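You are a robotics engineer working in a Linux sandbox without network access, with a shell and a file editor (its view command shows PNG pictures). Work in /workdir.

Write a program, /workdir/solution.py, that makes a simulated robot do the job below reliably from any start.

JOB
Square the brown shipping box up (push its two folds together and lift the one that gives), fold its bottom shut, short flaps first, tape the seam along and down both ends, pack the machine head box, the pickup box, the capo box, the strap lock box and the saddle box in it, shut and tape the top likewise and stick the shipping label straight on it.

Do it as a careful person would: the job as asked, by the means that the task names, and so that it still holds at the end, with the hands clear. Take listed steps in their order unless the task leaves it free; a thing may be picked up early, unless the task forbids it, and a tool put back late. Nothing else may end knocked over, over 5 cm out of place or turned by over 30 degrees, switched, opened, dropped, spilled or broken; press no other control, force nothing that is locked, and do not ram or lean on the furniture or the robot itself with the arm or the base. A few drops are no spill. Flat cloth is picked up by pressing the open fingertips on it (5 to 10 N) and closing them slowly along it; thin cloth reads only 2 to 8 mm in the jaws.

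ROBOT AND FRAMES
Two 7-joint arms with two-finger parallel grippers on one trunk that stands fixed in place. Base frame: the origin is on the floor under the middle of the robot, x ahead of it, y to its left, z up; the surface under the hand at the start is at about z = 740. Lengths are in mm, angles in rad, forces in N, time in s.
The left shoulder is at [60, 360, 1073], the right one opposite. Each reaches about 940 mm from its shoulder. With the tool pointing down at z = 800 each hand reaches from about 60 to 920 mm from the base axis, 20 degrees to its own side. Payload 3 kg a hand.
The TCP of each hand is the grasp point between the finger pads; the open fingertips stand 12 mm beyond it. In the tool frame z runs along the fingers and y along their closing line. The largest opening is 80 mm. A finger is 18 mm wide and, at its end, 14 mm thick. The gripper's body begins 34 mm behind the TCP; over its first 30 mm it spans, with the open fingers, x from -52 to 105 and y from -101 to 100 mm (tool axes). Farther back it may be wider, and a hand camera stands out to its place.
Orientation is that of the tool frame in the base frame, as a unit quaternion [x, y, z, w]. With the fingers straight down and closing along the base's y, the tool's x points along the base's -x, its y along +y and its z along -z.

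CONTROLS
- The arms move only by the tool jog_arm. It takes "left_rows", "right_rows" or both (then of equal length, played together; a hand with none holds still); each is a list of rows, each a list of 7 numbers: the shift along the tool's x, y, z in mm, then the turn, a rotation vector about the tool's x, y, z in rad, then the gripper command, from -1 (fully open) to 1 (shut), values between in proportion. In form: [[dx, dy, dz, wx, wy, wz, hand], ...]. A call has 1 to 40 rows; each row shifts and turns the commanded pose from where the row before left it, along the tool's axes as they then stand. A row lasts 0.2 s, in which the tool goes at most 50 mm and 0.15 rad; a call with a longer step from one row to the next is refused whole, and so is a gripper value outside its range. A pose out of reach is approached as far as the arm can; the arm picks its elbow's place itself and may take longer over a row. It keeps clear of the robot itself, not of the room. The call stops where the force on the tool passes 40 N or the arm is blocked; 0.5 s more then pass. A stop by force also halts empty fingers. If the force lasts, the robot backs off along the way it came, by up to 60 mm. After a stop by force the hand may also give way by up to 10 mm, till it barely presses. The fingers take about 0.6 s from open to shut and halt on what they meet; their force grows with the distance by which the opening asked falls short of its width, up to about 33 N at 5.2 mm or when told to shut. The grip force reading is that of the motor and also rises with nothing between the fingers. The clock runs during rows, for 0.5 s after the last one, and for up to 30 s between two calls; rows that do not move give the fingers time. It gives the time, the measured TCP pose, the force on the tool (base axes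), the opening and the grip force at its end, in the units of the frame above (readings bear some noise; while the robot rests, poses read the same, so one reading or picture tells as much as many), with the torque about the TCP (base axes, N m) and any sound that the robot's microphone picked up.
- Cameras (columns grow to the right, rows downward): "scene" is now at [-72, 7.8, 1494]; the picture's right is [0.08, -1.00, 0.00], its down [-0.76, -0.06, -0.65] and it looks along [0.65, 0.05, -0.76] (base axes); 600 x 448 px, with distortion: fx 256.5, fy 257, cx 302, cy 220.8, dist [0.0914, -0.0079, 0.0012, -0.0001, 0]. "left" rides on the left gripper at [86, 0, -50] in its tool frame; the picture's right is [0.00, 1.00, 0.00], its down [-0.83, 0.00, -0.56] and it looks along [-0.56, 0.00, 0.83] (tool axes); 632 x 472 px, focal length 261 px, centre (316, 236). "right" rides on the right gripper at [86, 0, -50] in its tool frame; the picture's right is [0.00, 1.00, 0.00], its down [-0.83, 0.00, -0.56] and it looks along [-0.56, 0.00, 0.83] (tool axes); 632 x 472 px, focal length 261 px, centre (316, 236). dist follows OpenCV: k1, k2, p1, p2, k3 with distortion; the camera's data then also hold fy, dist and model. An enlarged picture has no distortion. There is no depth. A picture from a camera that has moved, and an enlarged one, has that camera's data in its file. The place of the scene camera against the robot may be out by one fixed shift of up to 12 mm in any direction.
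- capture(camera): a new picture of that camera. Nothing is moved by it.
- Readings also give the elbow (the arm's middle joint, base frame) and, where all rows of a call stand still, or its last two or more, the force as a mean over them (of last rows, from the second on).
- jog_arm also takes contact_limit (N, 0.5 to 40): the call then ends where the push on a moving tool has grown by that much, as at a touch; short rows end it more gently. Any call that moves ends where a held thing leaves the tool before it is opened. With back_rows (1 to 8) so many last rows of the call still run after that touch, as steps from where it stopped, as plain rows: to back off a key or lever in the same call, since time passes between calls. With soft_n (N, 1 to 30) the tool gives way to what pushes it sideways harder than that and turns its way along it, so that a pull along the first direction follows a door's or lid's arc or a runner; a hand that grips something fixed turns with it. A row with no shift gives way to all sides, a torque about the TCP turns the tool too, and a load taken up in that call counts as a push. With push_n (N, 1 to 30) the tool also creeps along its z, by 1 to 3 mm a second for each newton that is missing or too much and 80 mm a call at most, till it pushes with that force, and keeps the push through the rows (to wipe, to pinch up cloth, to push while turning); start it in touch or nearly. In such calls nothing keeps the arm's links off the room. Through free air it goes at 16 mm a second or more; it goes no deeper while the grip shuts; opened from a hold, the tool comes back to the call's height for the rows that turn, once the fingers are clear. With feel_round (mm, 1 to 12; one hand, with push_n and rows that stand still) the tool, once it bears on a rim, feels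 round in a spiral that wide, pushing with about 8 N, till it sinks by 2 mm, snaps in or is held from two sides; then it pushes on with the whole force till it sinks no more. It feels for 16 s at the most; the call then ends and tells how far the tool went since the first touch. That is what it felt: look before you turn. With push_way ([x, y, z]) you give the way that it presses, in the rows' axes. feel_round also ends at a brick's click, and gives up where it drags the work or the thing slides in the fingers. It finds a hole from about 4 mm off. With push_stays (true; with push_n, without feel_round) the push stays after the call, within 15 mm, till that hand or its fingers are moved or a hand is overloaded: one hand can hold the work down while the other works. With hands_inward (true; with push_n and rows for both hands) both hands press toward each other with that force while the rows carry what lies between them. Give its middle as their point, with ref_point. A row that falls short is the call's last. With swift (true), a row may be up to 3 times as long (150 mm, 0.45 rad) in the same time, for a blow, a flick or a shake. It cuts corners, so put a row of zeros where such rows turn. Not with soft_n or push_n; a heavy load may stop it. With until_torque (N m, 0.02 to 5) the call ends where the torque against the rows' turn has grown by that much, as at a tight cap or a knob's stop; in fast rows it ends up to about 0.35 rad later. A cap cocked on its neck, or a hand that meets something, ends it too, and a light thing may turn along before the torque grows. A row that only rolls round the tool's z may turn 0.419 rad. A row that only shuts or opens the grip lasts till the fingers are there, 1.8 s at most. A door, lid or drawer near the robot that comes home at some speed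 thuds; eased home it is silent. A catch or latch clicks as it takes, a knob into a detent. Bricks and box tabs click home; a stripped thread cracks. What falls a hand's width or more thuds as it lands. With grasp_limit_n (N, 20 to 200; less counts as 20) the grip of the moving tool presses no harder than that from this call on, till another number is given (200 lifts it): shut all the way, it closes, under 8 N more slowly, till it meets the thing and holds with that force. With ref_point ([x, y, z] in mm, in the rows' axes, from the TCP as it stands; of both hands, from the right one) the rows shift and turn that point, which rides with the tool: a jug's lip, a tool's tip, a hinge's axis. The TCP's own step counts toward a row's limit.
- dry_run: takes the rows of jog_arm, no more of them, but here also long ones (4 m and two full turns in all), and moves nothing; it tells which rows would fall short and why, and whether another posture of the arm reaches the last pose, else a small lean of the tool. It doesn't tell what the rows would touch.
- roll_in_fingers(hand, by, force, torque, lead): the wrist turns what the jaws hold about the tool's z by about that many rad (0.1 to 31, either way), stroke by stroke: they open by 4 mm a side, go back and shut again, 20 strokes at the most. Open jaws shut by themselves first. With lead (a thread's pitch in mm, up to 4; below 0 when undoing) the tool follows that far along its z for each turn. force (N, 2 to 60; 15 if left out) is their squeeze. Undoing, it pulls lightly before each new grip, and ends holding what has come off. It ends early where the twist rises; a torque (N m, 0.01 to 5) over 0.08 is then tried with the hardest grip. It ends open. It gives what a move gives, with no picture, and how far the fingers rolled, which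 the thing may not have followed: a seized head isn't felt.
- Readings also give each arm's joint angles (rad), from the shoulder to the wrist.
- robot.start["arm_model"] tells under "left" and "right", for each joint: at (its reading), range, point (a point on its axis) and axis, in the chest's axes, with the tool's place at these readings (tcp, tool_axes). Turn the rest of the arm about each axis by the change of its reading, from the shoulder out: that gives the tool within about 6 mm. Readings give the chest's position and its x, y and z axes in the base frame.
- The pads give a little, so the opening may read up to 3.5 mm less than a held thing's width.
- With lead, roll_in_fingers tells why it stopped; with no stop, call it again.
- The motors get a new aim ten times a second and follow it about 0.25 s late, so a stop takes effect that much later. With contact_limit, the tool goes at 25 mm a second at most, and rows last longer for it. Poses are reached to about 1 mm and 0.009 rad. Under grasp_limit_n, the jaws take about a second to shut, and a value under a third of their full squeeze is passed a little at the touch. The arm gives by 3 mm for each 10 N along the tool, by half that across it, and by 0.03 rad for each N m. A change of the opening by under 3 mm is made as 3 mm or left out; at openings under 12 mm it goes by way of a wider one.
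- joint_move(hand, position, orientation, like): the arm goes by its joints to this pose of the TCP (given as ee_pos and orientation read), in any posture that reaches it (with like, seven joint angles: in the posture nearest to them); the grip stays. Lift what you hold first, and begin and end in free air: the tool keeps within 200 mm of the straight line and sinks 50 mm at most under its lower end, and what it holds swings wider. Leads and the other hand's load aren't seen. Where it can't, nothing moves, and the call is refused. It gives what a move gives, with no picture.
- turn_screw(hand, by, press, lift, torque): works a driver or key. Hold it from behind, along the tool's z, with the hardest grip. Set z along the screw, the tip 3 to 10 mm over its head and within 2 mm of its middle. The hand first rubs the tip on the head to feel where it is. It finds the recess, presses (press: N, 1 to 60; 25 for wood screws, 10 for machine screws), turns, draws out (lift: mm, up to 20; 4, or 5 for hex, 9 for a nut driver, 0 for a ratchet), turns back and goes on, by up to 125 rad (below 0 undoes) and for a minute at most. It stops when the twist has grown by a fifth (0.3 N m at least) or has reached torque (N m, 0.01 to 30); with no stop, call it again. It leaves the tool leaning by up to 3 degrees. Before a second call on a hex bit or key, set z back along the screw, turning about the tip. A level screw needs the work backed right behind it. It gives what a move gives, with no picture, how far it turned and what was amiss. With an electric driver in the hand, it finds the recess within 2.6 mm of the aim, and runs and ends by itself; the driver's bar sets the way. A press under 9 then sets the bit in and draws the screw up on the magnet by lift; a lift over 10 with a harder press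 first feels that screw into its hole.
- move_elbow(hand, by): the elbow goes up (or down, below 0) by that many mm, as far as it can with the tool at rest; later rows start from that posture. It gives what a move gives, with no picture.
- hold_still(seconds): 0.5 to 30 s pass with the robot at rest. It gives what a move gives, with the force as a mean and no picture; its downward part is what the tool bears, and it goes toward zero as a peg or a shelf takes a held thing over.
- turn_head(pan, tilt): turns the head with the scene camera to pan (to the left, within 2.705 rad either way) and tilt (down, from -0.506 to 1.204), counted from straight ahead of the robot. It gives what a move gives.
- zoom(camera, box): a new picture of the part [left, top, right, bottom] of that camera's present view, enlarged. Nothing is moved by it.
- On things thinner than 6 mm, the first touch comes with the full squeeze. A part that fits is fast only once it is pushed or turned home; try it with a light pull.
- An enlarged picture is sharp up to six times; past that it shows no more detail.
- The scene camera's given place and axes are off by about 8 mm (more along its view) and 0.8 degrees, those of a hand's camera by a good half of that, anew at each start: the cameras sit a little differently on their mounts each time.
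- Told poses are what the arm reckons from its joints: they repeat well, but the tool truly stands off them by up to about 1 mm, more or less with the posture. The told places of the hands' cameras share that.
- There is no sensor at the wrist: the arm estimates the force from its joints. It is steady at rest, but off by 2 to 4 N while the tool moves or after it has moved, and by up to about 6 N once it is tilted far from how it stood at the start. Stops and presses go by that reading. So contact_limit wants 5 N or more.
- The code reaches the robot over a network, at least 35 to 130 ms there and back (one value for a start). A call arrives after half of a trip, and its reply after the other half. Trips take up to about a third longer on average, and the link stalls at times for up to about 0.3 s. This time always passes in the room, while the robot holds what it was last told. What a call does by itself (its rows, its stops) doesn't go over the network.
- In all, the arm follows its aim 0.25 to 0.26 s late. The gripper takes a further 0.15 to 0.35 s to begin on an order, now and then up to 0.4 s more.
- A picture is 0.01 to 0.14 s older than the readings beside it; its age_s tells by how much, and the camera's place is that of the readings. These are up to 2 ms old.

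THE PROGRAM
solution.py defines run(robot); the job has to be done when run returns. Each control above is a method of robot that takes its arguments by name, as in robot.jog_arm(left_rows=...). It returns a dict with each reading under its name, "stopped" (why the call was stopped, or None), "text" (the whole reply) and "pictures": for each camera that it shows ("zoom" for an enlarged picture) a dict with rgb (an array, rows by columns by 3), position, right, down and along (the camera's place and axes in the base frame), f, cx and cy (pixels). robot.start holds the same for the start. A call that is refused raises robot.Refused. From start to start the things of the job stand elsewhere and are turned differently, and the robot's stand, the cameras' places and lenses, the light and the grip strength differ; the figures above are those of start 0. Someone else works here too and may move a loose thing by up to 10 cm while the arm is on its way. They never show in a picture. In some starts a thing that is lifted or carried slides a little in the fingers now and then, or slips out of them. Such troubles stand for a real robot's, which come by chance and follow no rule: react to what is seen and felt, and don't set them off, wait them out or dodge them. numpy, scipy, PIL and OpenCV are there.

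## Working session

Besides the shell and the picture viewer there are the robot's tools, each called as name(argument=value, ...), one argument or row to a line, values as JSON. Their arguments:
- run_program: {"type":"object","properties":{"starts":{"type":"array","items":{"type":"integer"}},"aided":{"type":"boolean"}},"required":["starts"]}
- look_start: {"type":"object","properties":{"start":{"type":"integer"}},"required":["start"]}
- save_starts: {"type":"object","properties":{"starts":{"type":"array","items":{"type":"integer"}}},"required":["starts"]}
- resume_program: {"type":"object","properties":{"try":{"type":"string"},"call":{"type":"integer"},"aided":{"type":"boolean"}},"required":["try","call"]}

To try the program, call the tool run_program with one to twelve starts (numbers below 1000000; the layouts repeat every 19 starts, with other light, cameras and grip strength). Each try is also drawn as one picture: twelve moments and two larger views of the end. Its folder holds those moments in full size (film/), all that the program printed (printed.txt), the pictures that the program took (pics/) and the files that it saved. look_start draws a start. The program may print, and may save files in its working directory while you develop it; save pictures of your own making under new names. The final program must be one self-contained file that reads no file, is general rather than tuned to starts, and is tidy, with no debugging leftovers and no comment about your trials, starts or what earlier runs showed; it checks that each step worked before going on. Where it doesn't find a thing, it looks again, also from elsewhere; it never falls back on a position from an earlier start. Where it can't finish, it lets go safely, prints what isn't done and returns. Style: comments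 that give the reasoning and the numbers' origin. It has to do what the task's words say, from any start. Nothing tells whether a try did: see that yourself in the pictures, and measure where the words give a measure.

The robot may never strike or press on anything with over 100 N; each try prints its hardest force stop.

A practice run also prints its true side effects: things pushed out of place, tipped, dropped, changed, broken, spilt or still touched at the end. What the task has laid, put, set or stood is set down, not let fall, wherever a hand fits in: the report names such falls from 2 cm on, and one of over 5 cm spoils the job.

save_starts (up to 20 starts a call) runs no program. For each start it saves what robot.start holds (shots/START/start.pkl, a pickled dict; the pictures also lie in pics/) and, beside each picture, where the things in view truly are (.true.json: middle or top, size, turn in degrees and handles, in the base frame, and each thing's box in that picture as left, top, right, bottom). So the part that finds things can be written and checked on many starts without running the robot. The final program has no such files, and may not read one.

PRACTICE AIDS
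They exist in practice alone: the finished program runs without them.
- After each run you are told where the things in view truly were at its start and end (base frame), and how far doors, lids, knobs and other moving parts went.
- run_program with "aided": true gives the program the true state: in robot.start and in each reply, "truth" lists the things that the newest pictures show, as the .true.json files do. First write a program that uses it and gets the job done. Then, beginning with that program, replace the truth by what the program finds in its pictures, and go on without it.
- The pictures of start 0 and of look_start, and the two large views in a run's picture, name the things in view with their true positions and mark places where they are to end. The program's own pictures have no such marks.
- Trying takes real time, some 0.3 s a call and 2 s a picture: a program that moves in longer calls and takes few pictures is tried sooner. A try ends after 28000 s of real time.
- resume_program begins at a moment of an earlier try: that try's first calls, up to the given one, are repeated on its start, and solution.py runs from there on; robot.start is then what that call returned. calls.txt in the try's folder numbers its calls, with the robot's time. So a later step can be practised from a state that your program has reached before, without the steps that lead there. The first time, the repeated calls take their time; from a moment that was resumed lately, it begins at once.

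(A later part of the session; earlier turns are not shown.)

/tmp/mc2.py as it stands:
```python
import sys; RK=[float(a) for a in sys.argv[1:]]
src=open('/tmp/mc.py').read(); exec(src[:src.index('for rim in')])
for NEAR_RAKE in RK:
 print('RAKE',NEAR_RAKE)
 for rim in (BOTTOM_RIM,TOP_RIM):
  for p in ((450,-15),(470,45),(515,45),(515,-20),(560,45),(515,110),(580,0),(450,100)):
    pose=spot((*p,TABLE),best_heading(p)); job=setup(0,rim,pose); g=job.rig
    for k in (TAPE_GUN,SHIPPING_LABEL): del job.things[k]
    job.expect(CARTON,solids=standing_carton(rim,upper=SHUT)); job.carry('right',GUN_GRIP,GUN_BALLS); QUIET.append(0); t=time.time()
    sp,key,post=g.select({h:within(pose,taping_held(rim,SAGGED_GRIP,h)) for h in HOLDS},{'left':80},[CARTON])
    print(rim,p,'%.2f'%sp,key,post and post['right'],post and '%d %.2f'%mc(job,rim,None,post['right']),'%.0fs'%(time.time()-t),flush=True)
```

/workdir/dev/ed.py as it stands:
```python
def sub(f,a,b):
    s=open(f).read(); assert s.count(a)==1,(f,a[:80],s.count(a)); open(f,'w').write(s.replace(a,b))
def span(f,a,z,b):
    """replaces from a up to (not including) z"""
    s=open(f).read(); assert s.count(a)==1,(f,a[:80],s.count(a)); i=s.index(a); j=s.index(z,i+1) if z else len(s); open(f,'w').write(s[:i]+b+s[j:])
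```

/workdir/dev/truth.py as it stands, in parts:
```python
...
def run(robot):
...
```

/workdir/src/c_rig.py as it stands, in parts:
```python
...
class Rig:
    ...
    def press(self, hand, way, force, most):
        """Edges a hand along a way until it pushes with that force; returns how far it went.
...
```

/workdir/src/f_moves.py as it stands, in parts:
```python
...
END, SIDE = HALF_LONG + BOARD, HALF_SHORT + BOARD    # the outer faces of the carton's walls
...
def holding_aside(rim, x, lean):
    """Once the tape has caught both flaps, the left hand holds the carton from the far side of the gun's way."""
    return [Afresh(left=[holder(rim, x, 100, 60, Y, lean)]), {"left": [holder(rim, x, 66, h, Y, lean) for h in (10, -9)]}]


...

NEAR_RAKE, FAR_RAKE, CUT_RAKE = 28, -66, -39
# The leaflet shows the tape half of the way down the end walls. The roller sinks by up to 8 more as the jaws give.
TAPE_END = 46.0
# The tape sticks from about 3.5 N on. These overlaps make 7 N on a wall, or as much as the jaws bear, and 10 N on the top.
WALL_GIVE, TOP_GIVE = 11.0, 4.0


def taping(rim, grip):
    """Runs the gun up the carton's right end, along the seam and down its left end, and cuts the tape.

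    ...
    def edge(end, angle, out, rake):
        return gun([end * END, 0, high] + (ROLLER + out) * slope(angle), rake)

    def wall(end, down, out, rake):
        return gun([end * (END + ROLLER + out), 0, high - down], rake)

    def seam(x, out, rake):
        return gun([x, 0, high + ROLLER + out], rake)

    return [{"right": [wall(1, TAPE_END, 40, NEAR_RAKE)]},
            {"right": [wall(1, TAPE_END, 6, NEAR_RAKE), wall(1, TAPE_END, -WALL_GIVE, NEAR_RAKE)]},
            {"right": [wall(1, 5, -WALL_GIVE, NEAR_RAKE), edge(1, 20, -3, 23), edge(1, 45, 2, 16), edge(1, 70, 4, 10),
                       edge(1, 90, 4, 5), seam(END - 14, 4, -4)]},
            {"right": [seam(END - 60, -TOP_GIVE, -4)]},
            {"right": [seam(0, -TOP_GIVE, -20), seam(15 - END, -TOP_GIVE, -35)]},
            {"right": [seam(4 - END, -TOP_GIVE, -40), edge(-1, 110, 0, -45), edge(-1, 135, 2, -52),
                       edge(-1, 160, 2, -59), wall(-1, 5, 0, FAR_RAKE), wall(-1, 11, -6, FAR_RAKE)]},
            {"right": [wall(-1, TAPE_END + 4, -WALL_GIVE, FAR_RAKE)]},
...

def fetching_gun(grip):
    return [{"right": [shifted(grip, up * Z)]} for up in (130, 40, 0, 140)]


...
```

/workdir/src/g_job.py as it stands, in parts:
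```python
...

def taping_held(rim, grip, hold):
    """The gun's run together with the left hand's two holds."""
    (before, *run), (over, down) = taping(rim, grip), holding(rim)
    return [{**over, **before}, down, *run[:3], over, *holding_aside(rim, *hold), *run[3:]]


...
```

View /tmp/m.png

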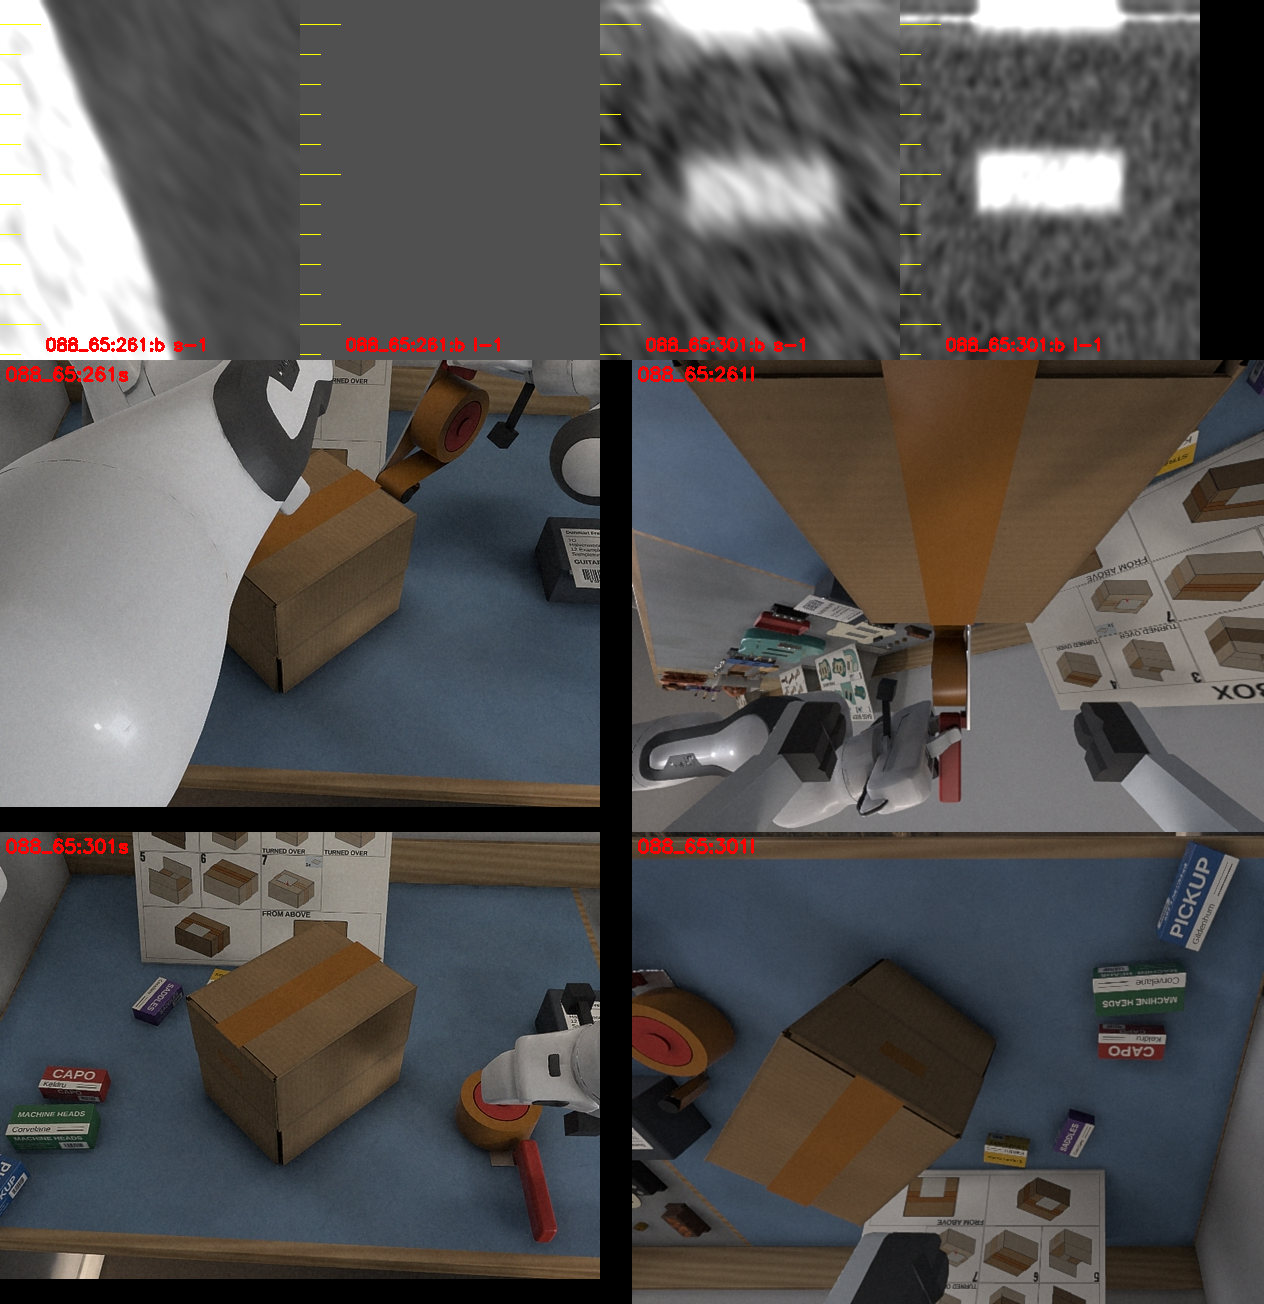

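```bash
cd /workdir
PYTHONPATH=dev python3 - <<'E'
from ed import *
F='src/f_moves.py'; G='src/g_job.py'
span(F,"NEAR_RAKE, FAR_RAKE","def taping",'''NEAR_RAKE, FAR_RAKE, CUT_RAKE = 28, -66, -39
# The leaflet shows the tape half of the way down the end walls. It is pressed on at these depths; the roller
# sinks by a few mm more as the jaws give.
TAPE_STOPS = (10, 29, 47)
# The tape sticks from about 4 N on. These overlaps make 7 N on a wall, or as much as the jaws bear, and 10 N on the top.
WALL_GIVE, TOP_GIVE = 11.0, 4.0


''')
span(F,'''    return [{"right": [wall(1, TAPE_END, 40''',"def fetching_gun",'''    top, middle, low = TAPE_STOPS
    phases = [[wall(1, low, 40, NEAR_RAKE)],
              [wall(1, low, 6, NEAR_RAKE), wall(1, low, -WALL_GIVE, NEAR_RAKE)],
              *([wall(1, down, -WALL_GIVE, NEAR_RAKE)] for down in (middle, top)),
              [edge(1, 20, -3, 23), edge(1, 45, 2, 16), edge(1, 70, 4, 10), edge(1, 90, 4, 5), seam(END - 14, 4, -4)],
              [seam(END - 60, -TOP_GIVE, -4)],
              [seam(0, -TOP_GIVE, -20), seam(15 - END, -TOP_GIVE, -35), seam(4 - END, -TOP_GIVE, -40)],
              [edge(-1, 110, 0, -46), edge(-1, 135, 2, 0.8 * FAR_RAKE), edge(-1, 160, 2, 0.9 * FAR_RAKE),
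               wall(-1, 5, 0, FAR_RAKE), wall(-1, top, -WALL_GIVE, FAR_RAKE)],
              *([wall(-1, down, -WALL_GIVE, FAR_RAKE)] for down in (middle, low)),
              [wall(-1, low, -7, -50), wall(-1, low, -4, CUT_RAKE)],
              [wall(-1, low, 50, CUT_RAKE)]]
    return [{"right": poses} for poses in phases]


''')
sub(G,"*run[:3], over, *holding_aside(rim, *hold), *run[3:]]","*run[:5], over, *holding_aside(rim, *hold), *run[5:]]")
E
sed -i 's/for NEAR_RAKE in RK/for FAR_RAKE in RK/; s/print(.RAKE.,NEAR_RAKE)/print(FAR_RAKE)/; s/,(515,110),(580,0),(450,100))/,(580,0))/; s/(450,-15),//' /tmp/mc2.py; (timeout 550 python3 /tmp/mc2.py -66 -74 > /tmp/o1.txt 2>&1 &) ; timeout 550 python3 /tmp/mc2.py -80 -86 > /tmp/o2.txt 2>&1; sleep 20; cat /tmp/o1.txt /tmp/o2.txt
```

```text
-66.0
187.0 (470, 45) 0.10 (-40, 40) [-0.75  1.01  1.07  1.62 -2.46 -0.44  1.83] 0 0.05 10s
187.0 (515, 45) 0.64 (-40, 40) [-1.05  1.5   1.44  2.   -1.41  0.22  0.36] 0 0.07 5s
187.0 (515, -20) -0.00 (40, 40) [-1.2   1.61  1.49  2.05 -1.29  0.34  0.15] 0 0.08 10s
187.0 (560, 45) 0.38 (0, 40) [-1.03  1.49  1.42  1.91 -1.51  0.2   0.49] 0 0.07 5s
187.0 (580, 0) 0.62 (0, 40) [-1.1   1.47  1.41  1.93 -1.36  0.19  0.35] 0 0.06 3s
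104.6 (470, 45) 0.45 (0, 40) [-0.73  1.16  0.97  1.67 -2.23 -0.4   1.44] 0 0.08 4s
104.6 (515, 45) 0.62 (0, 40) [-0.74  1.18  0.98  1.63 -2.21 -0.36  1.44] 0 0.07 5s
104.6 (515, -20) 0.09 (40, 40) [-0.84  1.22  1.05  1.53 -2.6  -0.45  1.78] 0 0.05 10s
104.6 (560, 45) 0.62 (0, 40) [-0.75  1.21  0.99  1.59 -2.17 -0.3   1.42] 0 0.09 4s
104.6 (580, 0) 0.62 (0, 40) [-0.78  1.19  0.96  1.52 -2.26 -0.37  1.54] 0 0.07 4s
-74.0
187.0 (470, 45) 0.10 (-40, 40) [-0.75  1.01  1.07  1.62 -2.46 -0.44  1.83] 0 0.08 9s
187.0 (515, 45) 0.42 (0, 55) [-1.06  1.51  1.44  2.   -1.42  0.23  0.37] 0 0.07 9s
187.0 (515, -20) -0.00 (40, 40) [-1.2   1.61  1.49  2.05 -1.29  0.34  0.15] 0 0.07 9s
187.0 (560, 45) 0.09 (-40, 40) [-0.71  0.98  0.96  1.55 -2.23 -0.39  1.71] 0 0.04 11s
187.0 (580, 0) 0.62 (0, 40) [-1.1   1.47  1.41  1.93 -1.36  0.19  0.35] 0 0.06 5s
104.6 (470, 45) 0.45 (0, 40) [-0.73  1.16  0.97  1.67 -2.23 -0.4   1.44] 0 0.07 5s
104.6 (515, 45) 0.62 (0, 40) [-0.74  1.18  0.98  1.63 -2.21 -0.36  1.44] 0 0.08 4s
104.6 (515, -20) 0.09 (40, 40) [-0.84  1.22  1.05  1.53 -2.6  -0.45  1.78] 0 0.07 10s
104.6 (560, 45) 0.62 (0, 40) [-0.75  1.21  0.99  1.59 -2.17 -0.3   1.42] 0 0.10 5s
104.6 (580, 0) 0.62 (0, 40) [-0.78  1.19  0.96  1.52 -2.26 -0.37  1.54] 0 0.06 5s
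-80.0
187.0 (470, 45) 0.10 (-40, 40) [-0.75  1.01  1.07  1.62 -2.46 -0.44  1.83] 0 0.05 11s
187.0 (515, 45) 0.23 (0, 55) [-1.05  1.48  1.43  2.   -1.39  0.2   0.36] 0 0.07 11s
187.0 (515, -20) -0.00 (40, 40) [-1.2   1.61  1.49  2.05 -1.29  0.34  0.15] 0 0.08 8s
187.0 (560, 45) -0.07 (-40, 40) [-0.71  0.99  0.97  1.55 -2.26 -0.39  1.73] 0 0.06 8s
187.0 (580, 0) 0.62 (0, 40) [-1.1   1.47  1.41  1.93 -1.36  0.19  0.35] 0 0.06 4s
104.6 (470, 45) 0.45 (0, 40) [-0.73  1.16  0.97  1.67 -2.23 -0.4   1.44] 0 0.08 3s
104.6 (515, 45) 0.61 (0, 40) [-0.74  1.18  0.98  1.63 -2.21 -0.36  1.44] 0 0.07 4s
104.6 (515, -20) 0.09 (40, 40) [-0.84  1.22  1.05  1.53 -2.6  -0.45  1.78] 0 0.05 9s
104.6 (560, 45) 0.62 (0, 40) [-0.75  1.21  0.99  1.59 -2.17 -0.3   1.42] 0 0.09 4s
104.6 (580, 0) 0.62 (0, 40) [-0.78  1.19  0.96  1.52 -2.26 -0.37  1.54] 0 0.06 3s
-86.0
187.0 (470, 45) 0.50 (0, 40) [-1.07  1.49  1.44  2.08 -1.3   0.22  0.24] 0 0.05 4s
187.0 (515, 45) 0.00 (0, 55) [-1.06  1.61  1.49  1.99 -1.51  0.31  0.38] 0 0.08 11s
187.0 (515, -20) -0.00 (40, 40) [-1.2   1.61  1.49  2.05 -1.29  0.34  0.15] 0 0.07 10s
187.0 (560, 45) -0.07 (-40, 40) [-0.71  0.99  0.97  1.55 -2.26 -0.39  1.73] 0 0.04 14s
187.0 (580, 0) 0.62 (0, 40) [-1.1   1.47  1.41  1.93 -1.36  0.19  0.35] 0 0.06 5s
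104.6 (470, 45) 0.13 (-40, 40) [-0.73  1.16  0.97  1.67 -2.23 -0.4   1.44] 0 0.07 13s
104.6 (515, 45) 0.13 (-40, 40) [-0.71  1.13  0.91  1.67 -2.   -0.4   1.27] 0 0.09 12s
104.6 (515, -20) 0.09 (40, 40) [-0.84  1.22  1.05  1.53 -2.6  -0.45  1.78] 0 0.06 10s
104.6 (560, 45) 0.13 (0, 40) [-0.75  1.21  0.99  1.59 -2.17 -0.3   1.42] 0 0.10 12s
104.6 (580, 0) 0.13 (0, 40) [-0.76  1.15  0.89  1.56 -2.08 -0.4   1.39] 0 0.08 12s
```

```bash
cd /workdir; ls; wc -l src/*; cat mk.sh; cat src/f_moves.py
```

```text
__pycache__
dev
mk.sh
old
pics
runs
shots
solution.py
src
start0
   155 src/a_geom.py
   401 src/b_arm.py
   221 src/c_rig.py
    98 src/d_things.py
   431 src/e_sight.py
   353 src/f_moves.py
   576 src/g_job.py
     9 src/h_run.py
  2244 total
#!/bin/bash
# ./mk.sh 'python lines' : development build with the harness;  ./mk.sh final : the plain program
cd /workdir
if [ "$1" == final ]; then cat src/*.py > solution.py; else (cat src/*.py dev/world.py dev/truth.py; for a in "$@"; do if [ -f "$a" ]; then cat "$a"; else echo "$a"; fi; done) > solution.py; fi
python3 -m py_compile solution.py; date


# ---------------------------------------------------------------- the hands' paths
# Each function gives a plan in the frame of the thing that is worked on. Its first phase is where
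# the hands wait in free air while the thing is looked at once more.

TIP_EDGE = np.array([-FINGER_HALF_WIDTH, 0, TIP])   # the fingertips' edge on the side away from the camera
END, SIDE = HALF_LONG + BOARD, HALF_SHORT + BOARD    # the outer faces of the carton's walls


def both(pairs):
    return {"left": [pair[0] for pair in pairs], "right": [pair[1] for pair in pairs]}


def squaring(offset):
    """Pushes the flat carton's folds together and lifts the right one; offset is along the folds.

    The left fingers lean outwards so that their fold cannot climb, the right ones inwards so that
    theirs does. The pushes are overlaps: the arms give, and 15 mm in all make the 17 N that open it.
    """
    def pair(shear, left_push, right_push, up=0.0, shift=0.0):
        lean = np.interp(shear, [40, 90], [10, 40])
        # As the left wall rises it meets the corners of the left hand's block, and the carton shifts.
        gap = max(0, BOARD * sin(shear - 6) - 0.5,
                  *((x * sin(shear) - z * cos(shear) + BOARD) / sin(shear) for x, z in ((36.8, 61), (32.9, 98))))
        shift = max(shift, gap)
        fold = (np.array([shift + 2 * HALF_LONG - right_push, offset, BOARD + up]) + 2 * HALF_SHORT * slope(shear)
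                + BOARD * max(sin(lean), cos(shear - 90 - lean)) * slope(lean))
        return (tool_at((shift - gap + left_push, offset, 3.4 + up), frame(-slope(96), -X), TIP_EDGE),
                tool_at(fold, frame(-slope(90 + lean), slope(lean)), TIP_EDGE - 7 * Z))

    start = [(2, -2), (2, 0), (2, 2), (2, 4), (3, 4), (4, 4), (5, 4), (6, 4), (6, 6), (6, 8), (6, 9), (6, 9)]
    rise = [(a, np.interp(a, [6, 20, 45], [9, 3, 1.5])) for a in [*range(8, 20, 2), *range(20, 102, 3)]]
    # While the right finger bears down on it, the carton cannot slide back: it does so as it gets flat.
    back = [pair(a, 0, np.interp(a, [35, 45, 101], [-8, -1, -2]), shift=np.interp(a, [36, 65], [0, 42]))
            for a in range(96, 34, -4)]
    return [both([pair(2, -6, -6, 110)]), both([pair(2, -6, -6, 45)]), both([pair(2, -6, -6)]),
            both([pair(a, push, push) for a, push in start + rise]),
            both(back + [(shifted(back[-1][0], 120 * Z), shifted(back[-1][1], 60 * Z + 20 * X))])]


def standing_up(shear, nearer, pitch, yaw, side):
    """Takes the lying carton by its upper long flap and stands it on its top flaps, where it lay or a little nearer.

    The hand is pitched where its body, 100 to either side, would otherwise meet the bench.
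    """
    high = BOARD + 2 * HALF_SHORT * sin(shear)
    start = np.array([HALF_LONG + 2 * HALF_SHORT * cos(shear), -WALL / 2, high])
    end = np.array([HALF_LONG + 2 * HALF_SHORT * cos(shear), HALF_SHORT * sin(shear) - nearer, BOTTOM_RIM + 0.5])
    # 20 mm deep on the flap, and towards the carton's centre of mass.
    grip = (np.array([-58 * cos(shear), 20 - FLAP, BOARD / 2]), rot(Z, yaw) @ frame(Y, side * X))

    def held(crease, angle):
        return compose((crease, rot(X, -angle)), grip)

    turned = []
    for angle in steps(pitch, 90, 12):
        share = (angle - pitch) / (90 - pitch)
        crease = start + (end - start) * share
        crease[2] = BOTTOM_RIM * sin(angle) + high * cos(angle) + 10   # the lowest edge just clears the bench
        turned.append(held(crease, angle))
    grasp, stood = held(start - 0.6 * pitch * Z, pitch), held(end, 90)
    before = shifted(grasp, -55 * rot(Z, yaw) @ Y)
    return [{"right": poses} for poses in ([before], [grasp], turned, [stood], [shifted(stood, 55 * Z)])]


def overbending(rim, shear, beyond, goal, sides):
    """Holds the standing carton by both short flaps, racks it past square and sets it down square.

    The creases spring back by about half of what they were bent, so only that makes them rest square.
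    """
    def pair(pose, angle, up):
        along = rot(Z, angle) @ X
        return [compose(pose, (end * (HALF_LONG * X + BOARD / 2 * np.cross(along, Z))
                               + (rim - BOARD + FLAP - 22 + up) * Z, frame(-Z, end * side * along)))
                for end, side in zip((-1, 1), sides)]

    racked = [pair(ORIGIN, angle, 6) for angle in steps(shear, beyond, 20)]
    racked += [pair(between(ORIGIN, goal, share), beyond + (90 - beyond) * share, 6) for share in steps(0, 1, 0.25)]
    return [both([pair(ORIGIN, shear, 90)]), both([pair(ORIGIN, shear, 0)]), both(racked),
            both([pair(goal, 90, 0)]), both([pair(goal, 90, 70)])]


def on_flap(crease, out, angle, along, off=BOARD):
    """A point of a flap folded in by angle: along from its crease, and off its inner face."""
    return crease + along * (cos(angle) * Z - sin(angle) * out) + off * (cos(angle) * out + sin(angle) * Z)


def end_grip(rim, angle, side, back=0.0):
    """The right hand on the end of the near long flap, its fingers along the crease."""
    crease = np.array([HALF_LONG - 13, -HALF_SHORT, rim])
    way = on_flap(0, -Y, angle, 1, 0)
    R = frame(-cos(15) * X - sin(15) * way, side * way)
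    return on_flap(crease, -Y, angle, 55, BOARD / 2) - back * R[:, 2], R


def folding_short(rim, side):
    """Folds both short flaps, then the near long one over them.

    The carton is too light to stand against a crease, so one hand always holds it: the left grips its
    flap while the right folds the other, whose body then stands before the long flaps' ends as a stop.
    The left flap is first bent in, as far as the other can pass the hand: between the long flaps it keeps
    the walls from racking under the push.
    """
    left_crease, right_crease = (np.array([end * HALF_LONG, 0, rim - BOARD]) for end in (-1, 1))
    # At this lean the left hand fits between the upright long flaps and leaves the near one room to fold.
    leaning = frame(-sin(24) * Y - cos(24) * Z, -Y)

    def left(x, height):
        return tool_at((x, 4, rim + height), leaning, TIP_EDGE)

    def hook(angle):   # with the inner face of one open finger
        x, _, z = on_flap(left_crease, -X, angle, 72)
        return left(x + 40, z - rim)

    def push(angle, off=BOARD):
        # The fingertips only have friction when about square to the flap. They push high up on it, but at
        # most 32 in from the crease, or the hand's body meets the long flaps.
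        R = frame(-slope(np.clip(angle, 6, 20)), side * Z)
        point = on_flap(right_crease, X, angle, min(80, 32 / max(sin(angle), 0.1)), off)
        return tool_at(point, R, [-side * FINGER_HALF_WIDTH, 0, TIP])

    held = left(-HALF_LONG - BOARD / 2, 52)
    return [{"left": [shifted(held, 98 * Z)], "right": [push(0, 60)]},
            {"left": [held], "right": [push(0, 12)]},
            {"left": [compose((left_crease, rot(Y, angle)), shifted(held, -left_crease)) for angle in steps(0, 33, 6)]},
            {"right": [push(angle) for angle in steps(0, 92, 6)]},
            {"left": [hook(angle) for angle in steps(8, 48, 8)] + [left(-2, 20), left(0, -3)]},
            {"right": [shifted(push(92), 12 * Z), shifted(push(92), 30 * Z + 75 * X), end_grip(rim, 0, side, 55)]},
            {"right": [end_grip(rim, 0, side)]},
            {"right": [end_grip(rim, angle, side) for angle in steps(0, 58, 8)]},
            {"left": [left(0, 140)]}]


def holder(rim, x, y, height, outward=-X, lean=30):
    """The left hand's open fingers on the shut flaps; it leans outward, away from the other hand."""
    R = frame(-sin(lean) * outward - cos(lean) * Z, outward)
    return tool_at((x, y, rim + BOARD + height), R, TIP_EDGE * [-1, 1, 1])


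def folding_long(rim, side):
    """Hooks the far long flap while the right hand holds the near one, then presses both flat.

    The pads bear little twist, so this is done close to the holding hand. Left alone, the flaps
    spring back about half way.
    """
    def at(y, height):
        return holder(rim, 56, y, height, lean=15)

    def hook(angle, off=BOARD, up=0.0):
        _, y, z = on_flap(np.array([0, HALF_SHORT, -BOARD]), Y, angle, 75, off)
        return at(y - 40, z + up)

    return [Afresh(left=[hook(0, 16, 50)]), {"left": [hook(0, 16)]},
            {"left": [hook(angle) for angle in steps(0, 46, 8)] + [at(0, 26)]},
            {"right": [end_grip(rim, 58, side, 55)]},
            {"left": [at(0, 8), at(0, -6)]}, {"left": [at(0, 90)]}]


def holding(rim):
    """Holds both long flaps down near the end where the taping finishes; the camera hangs beyond them.

    The arm gives by 0.4 mm for each N, so the hand bears down with about 22 N.
    """
    return [{"left": [holder(rim, -66, 0, height) for height in heights]} for heights in ([90], [10, -9])]


def holding_aside(rim, x, lean):
    """Once the tape has caught both flaps, the left hand holds the carton from the far side of the gun's way."""
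    return [Afresh(left=[holder(rim, x, 100, 60, Y, lean)]), {"left": [holder(rim, x, 66, h, Y, lean) for h in (10, -9)]}]


# The hand on the gun's handle, 4 mm clear of the roll. The pads alone cannot bear the gun's nose; at
# this pitch the handle's end comes to lie under the hand's block.
GUN_GRIP = (np.array([-184.0, 33.0, -4.0]), rot(Y, -26) @ frame(-Z, X))
SAGGED_GRIP = compose(inverse((np.array([1.5, 0, 5.0]), rot(Y, -2.0))), GUN_GRIP)   # as measured once it is lifted
GUN_BALLS = ((0, 0, 0, 30), (-105.5, 59, 0, 62), (-46, 25, 0, 38), (-236, 33, 0, 20), (-281, 33, 0, 20))
HANDLE_WIDTH = 22.0


NEAR_RAKE, FAR_RAKE, CUT_RAKE = 28, -66, -39
# The leaflet shows the tape half of the way down the end walls. It is pressed on at these depths; the roller
# sinks by a few mm more as the jaws give.
TAPE_STOPS = (10, 29, 47)
# The tape sticks from about 4 N on. These overlaps make 7 N on a wall, or as much as the jaws bear, and 10 N on the top.
WALL_GIVE, TOP_GIVE = 11.0, 4.0


def taping(rim, grip):
    """Runs the gun up the carton's right end, along the seam and down its left end, and cuts the tape.

    The roller goes round the edges with a few mm to spare, as it would jam on the boards' steps.
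    rake is the nose's lead over the handle.
    """
    high = rim + BOARD

    def gun(point, rake):
        return compose((np.array(point), rot(Y, rake) @ np.column_stack([-Z, X, -Y])), grip)

    def edge(end, angle, out, rake):
        return gun([end * END, 0, high] + (ROLLER + out) * slope(angle), rake)

    def wall(end, down, out, rake):
        return gun([end * (END + ROLLER + out), 0, high - down], rake)

    def seam(x, out, rake):
        return gun([x, 0, high + ROLLER + out], rake)

    top, middle, low = TAPE_STOPS
    phases = [[wall(1, low, 40, NEAR_RAKE)],
              [wall(1, low, 6, NEAR_RAKE), wall(1, low, -WALL_GIVE, NEAR_RAKE)],
              *([wall(1, down, -WALL_GIVE, NEAR_RAKE)] for down in (middle, top)),
              [edge(1, 20, -3, 23), edge(1, 45, 2, 16), edge(1, 70, 4, 10), edge(1, 90, 4, 5), seam(END - 14, 4, -4)],
              [seam(END - 60, -TOP_GIVE, -4)],
              [seam(0, -TOP_GIVE, -20), seam(15 - END, -TOP_GIVE, -35), seam(4 - END, -TOP_GIVE, -40)],
              [edge(-1, 110, 0, -46), edge(-1, 135, 2, 0.8 * FAR_RAKE), edge(-1, 160, 2, 0.9 * FAR_RAKE),
               wall(-1, 5, 0, FAR_RAKE), wall(-1, top, -WALL_GIVE, FAR_RAKE)],
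              *([wall(-1, down, -WALL_GIVE, FAR_RAKE)] for down in (middle, low)),
              [wall(-1, low, -7, -50), wall(-1, low, -4, CUT_RAKE)],
              [wall(-1, low, 50, CUT_RAKE)]]
    return [{"right": poses} for poses in phases]


def fetching_gun(grip):
    return [{"right": [shifted(grip, up * Z)]} for up in (130, 40, 0, 140)]


def dragging_gun(goal, along, pitch, side):
    """Drags the gun over the mat to goal, by whatever part of its handle the hand can get at."""
    grip = (np.array([along, 33.0, -2.0]), rot(Y, pitch) @ frame(-Z, side * X))
    there = compose(goal, grip)
    return [{"right": [pose]} for pose in (shifted(grip, 130 * Z), shifted(grip, 40 * Z), grip, there, shifted(there, 130 * Z))]


def flipping(yaw):
    """Clamps the carton's long walls between the open fingertips and turns it end over end.

    The fingertips only have friction within 8 degrees of square to the wall. So they first close pitched,
    at a yaw to the carton at which both arms reach, and it slides into line between them. They then clamp
    as near the open end as the hands' cameras allow, so that the wrists clear the bench when it is over.
    """
    low, high = 109.0, BOTTOM_RIM + BOARD
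    askew = (SIDE + 56 * abs(sin(yaw))) / cos(yaw) - SIDE   # the open fingertips reach 56 to either side

    def pair(angle, gap, up, pitch=7):
        roll, pitch = rot(Y, angle), pitch * cos(angle) * abs(cos(angle))
        centre = (END * sin(angle) + max(low * cos(angle), (low - high) * cos(angle)) + up) * Z
        return [compose(spot((0, 0, 0), yaw),
                        tool_at(centre + out * (SIDE + gap + FINGER_HALF_WIDTH * abs(sin(pitch))),
                                roll @ frame(-cos(pitch) * out - sin(pitch) * Z, -Z), TIP * Z)) for out in (Y, -Y)]

    return [both([pair(0, askew + 22, 70, 25)]), both([pair(0, askew + 10, 20, 25)]),
            both([pair(0, -1.5, 20, 25), pair(0, 5, 20, 25)]), both([pair(0, 5, 0)]), both([pair(0, -5, 0)]),
            both([pair(angle, -5, 14) for angle in steps(0, 180, 8)]), both([pair(180, -5, -1)]),
            both([pair(180, 10, -1), pair(180, 22, 50)])]


def goods_grip(name, side, pitch=0.0):
    """The hand across a small box's width, towards the end that will face the carton's wall.

    In the carton the hand has to keep 28 off the seam. So it takes a large box 45 from that end, and a small
    one 16 off its middle, which then lies on the pile whichever way round the hand is. The TCP is level with
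    the box's top: only so shallow a grip keeps the wrist above the carton's flaps.
    """
    length, _, height, _ = GOODS[name]
    return (np.array([-side * (length / 2 - 45 if length > 90 else 16), 0, height - abs(pitch) / 8]),
            rot(Y, pitch) @ frame(-Z, side * X))


def goods_jaws(name):
    return min(80, GOODS[name][1] + 30)


def picking(hand, grip, yaw=0.0):
    """Comes down on a small box, or sets it down. At a yaw, the box only swings partly into line."""
    p, R = grip[0], rot(Z, yaw) @ grip[1]
    return [{hand: [(p + by, R)]} for by in (70 * Z - 40 * R[:, 2], 30 * Z, 0 * Z, 60 * Z)]


def stowing(name, hand, end, floor, side, lean):
    """Lowers a small box into the carton: onto the pile in the middle, or towards one end (end = +-1).

    The hand only fits in with its body along the seam, and then has 11 mm of play that way, and more as
    it leans. So it leans to set a box down off the middle, leans the other way to get the shut fingers
    behind it, and shoves it to the end by opening them.
    """
    _, width, height, _ = GOODS[name]

    def at(lean, z, x=None):
        x = np.sign(lean) * (11 if end else -6) + 0.75 * lean if x is None else x
        return np.array([x, -28 * side, z]), frame(-slope(90 + lean), side * Y)

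    down = floor + height * cos(lean) + width / 2 * abs(sin(lean))
    above = TOP_RIM + FLAP + height + 20
    phases = [[at(lean, z)] for z in (above, down + 12, down)]
    if end:
        over, low, back = floor + height + TIP + 12, floor + height + 3, lean - end * 22
        phases += [[at(lean, over), at(0, over), at(back, over)],
                   [at(back, low + 2), at(0, low, -end * 11)], [at(0, low, end * 5)]]
    return [{hand: poses} for poses in phases + [[at(0 if end else lean, above)]]]


def fingertips(point, pitch, way=X, side=1):
    """The hand pointing along way, pitched down, with its fingers one over the other."""
    return tool_at(point, frame(cos(pitch) * way - sin(pitch) * Z, side * np.cross(Z, way)), TIP * Z)


def peeling(side):
    """Pinches the label's free end and peels it up and forward off the feeder.

    At 60 degrees the hand's body clears the bench. The jaws shut where the end comes to be
    as it bends up about the feeder's edge.
    """
    edge = (STRIP - LABEL_HALF[0]) * X
    under, pinch = fingertips(edge - 14 * X, 60, side=side), fingertips(edge + 6 * slope(30) + 12 * slope(120), 60, side=side)
    off = [fingertips(edge + peeled * X + (peeled + 14) * slope(180 - angle), 60, side=side)
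           for peeled, angle in ((5, 55), (30, 55), (60, 60), (90, 60))]
    return [{"right": poses} for poses in ([shifted(under, 70 * Z - 40 * X)], [shifted(under, -40 * X), under],
                                           [pinch], off + [shifted(off[-1], 60 * Z)])]


# As on the leaflet, the label lies lengthwise on the near flap; here it keeps 13 from the edge.
LABEL_PLACE = np.array([0, -30, TOP_RIM + BOARD])


def laying(side):
    """Sets the hanging label's far edge on the carton and lowers it strip by strip, drawing back to the right."""
    def held(angles, pitch, up=0.0):
        bend = LABEL_PLACE - LABEL_HALF[0] * X + (0.4 + up) * Z + sum(STRIP * slope(a) for a in angles)
        return fingertips(bend + 13 * slope(pitch), pitch, -X, side)

    hanging = (56, 59, 60)
    laid = [held(hanging, 50), held((52, 42, 30), 55), held((45, 25, 0), 60), held((30, 0, 0), 62), held((14, 0, 0), 65)]
    return [{"right": [held(hanging, 50, 70)]}, {"right": [held(hanging, 50, 8)]}, {"right": laid}]


def pinning(side, lean):
    """The label's glue holds on to the lower finger, so the left hand pins its far strip while the right one leaves."""
    def pin(height):
        return holder(TOP_RIM, -46, LABEL_PLACE[1], height, lean=lean)

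    laid = laying(side)[-1]["right"][-1]
    return [{"left": [shifted(pin(50), -25 * X)]}, {"left": [pin(10), pin(-5)]},
            {"right": [shifted(laid, by) for by in (8 * X - 3 * Z, 35 * X + 3 * Z, 60 * X + 70 * Z)]}, {"left": [pin(70)]}]


def dabbing(side):
    """Brings the open fingertips above each strip of the label, and then just short of it."""
    def at(strip, up):
        return tool_at(LABEL_PLACE + strip * STRIP * X + up * Z, frame(-Z, side * X), TIP * Z)

    dabs = [at(strip, up) for strip in (-1.5, -0.5, 0.5, 1.5) for up in (12, 4)]
    return [{"right": [pose]} for pose in (at(-1.5, 70), *dabs, at(1.5, 70))]
```

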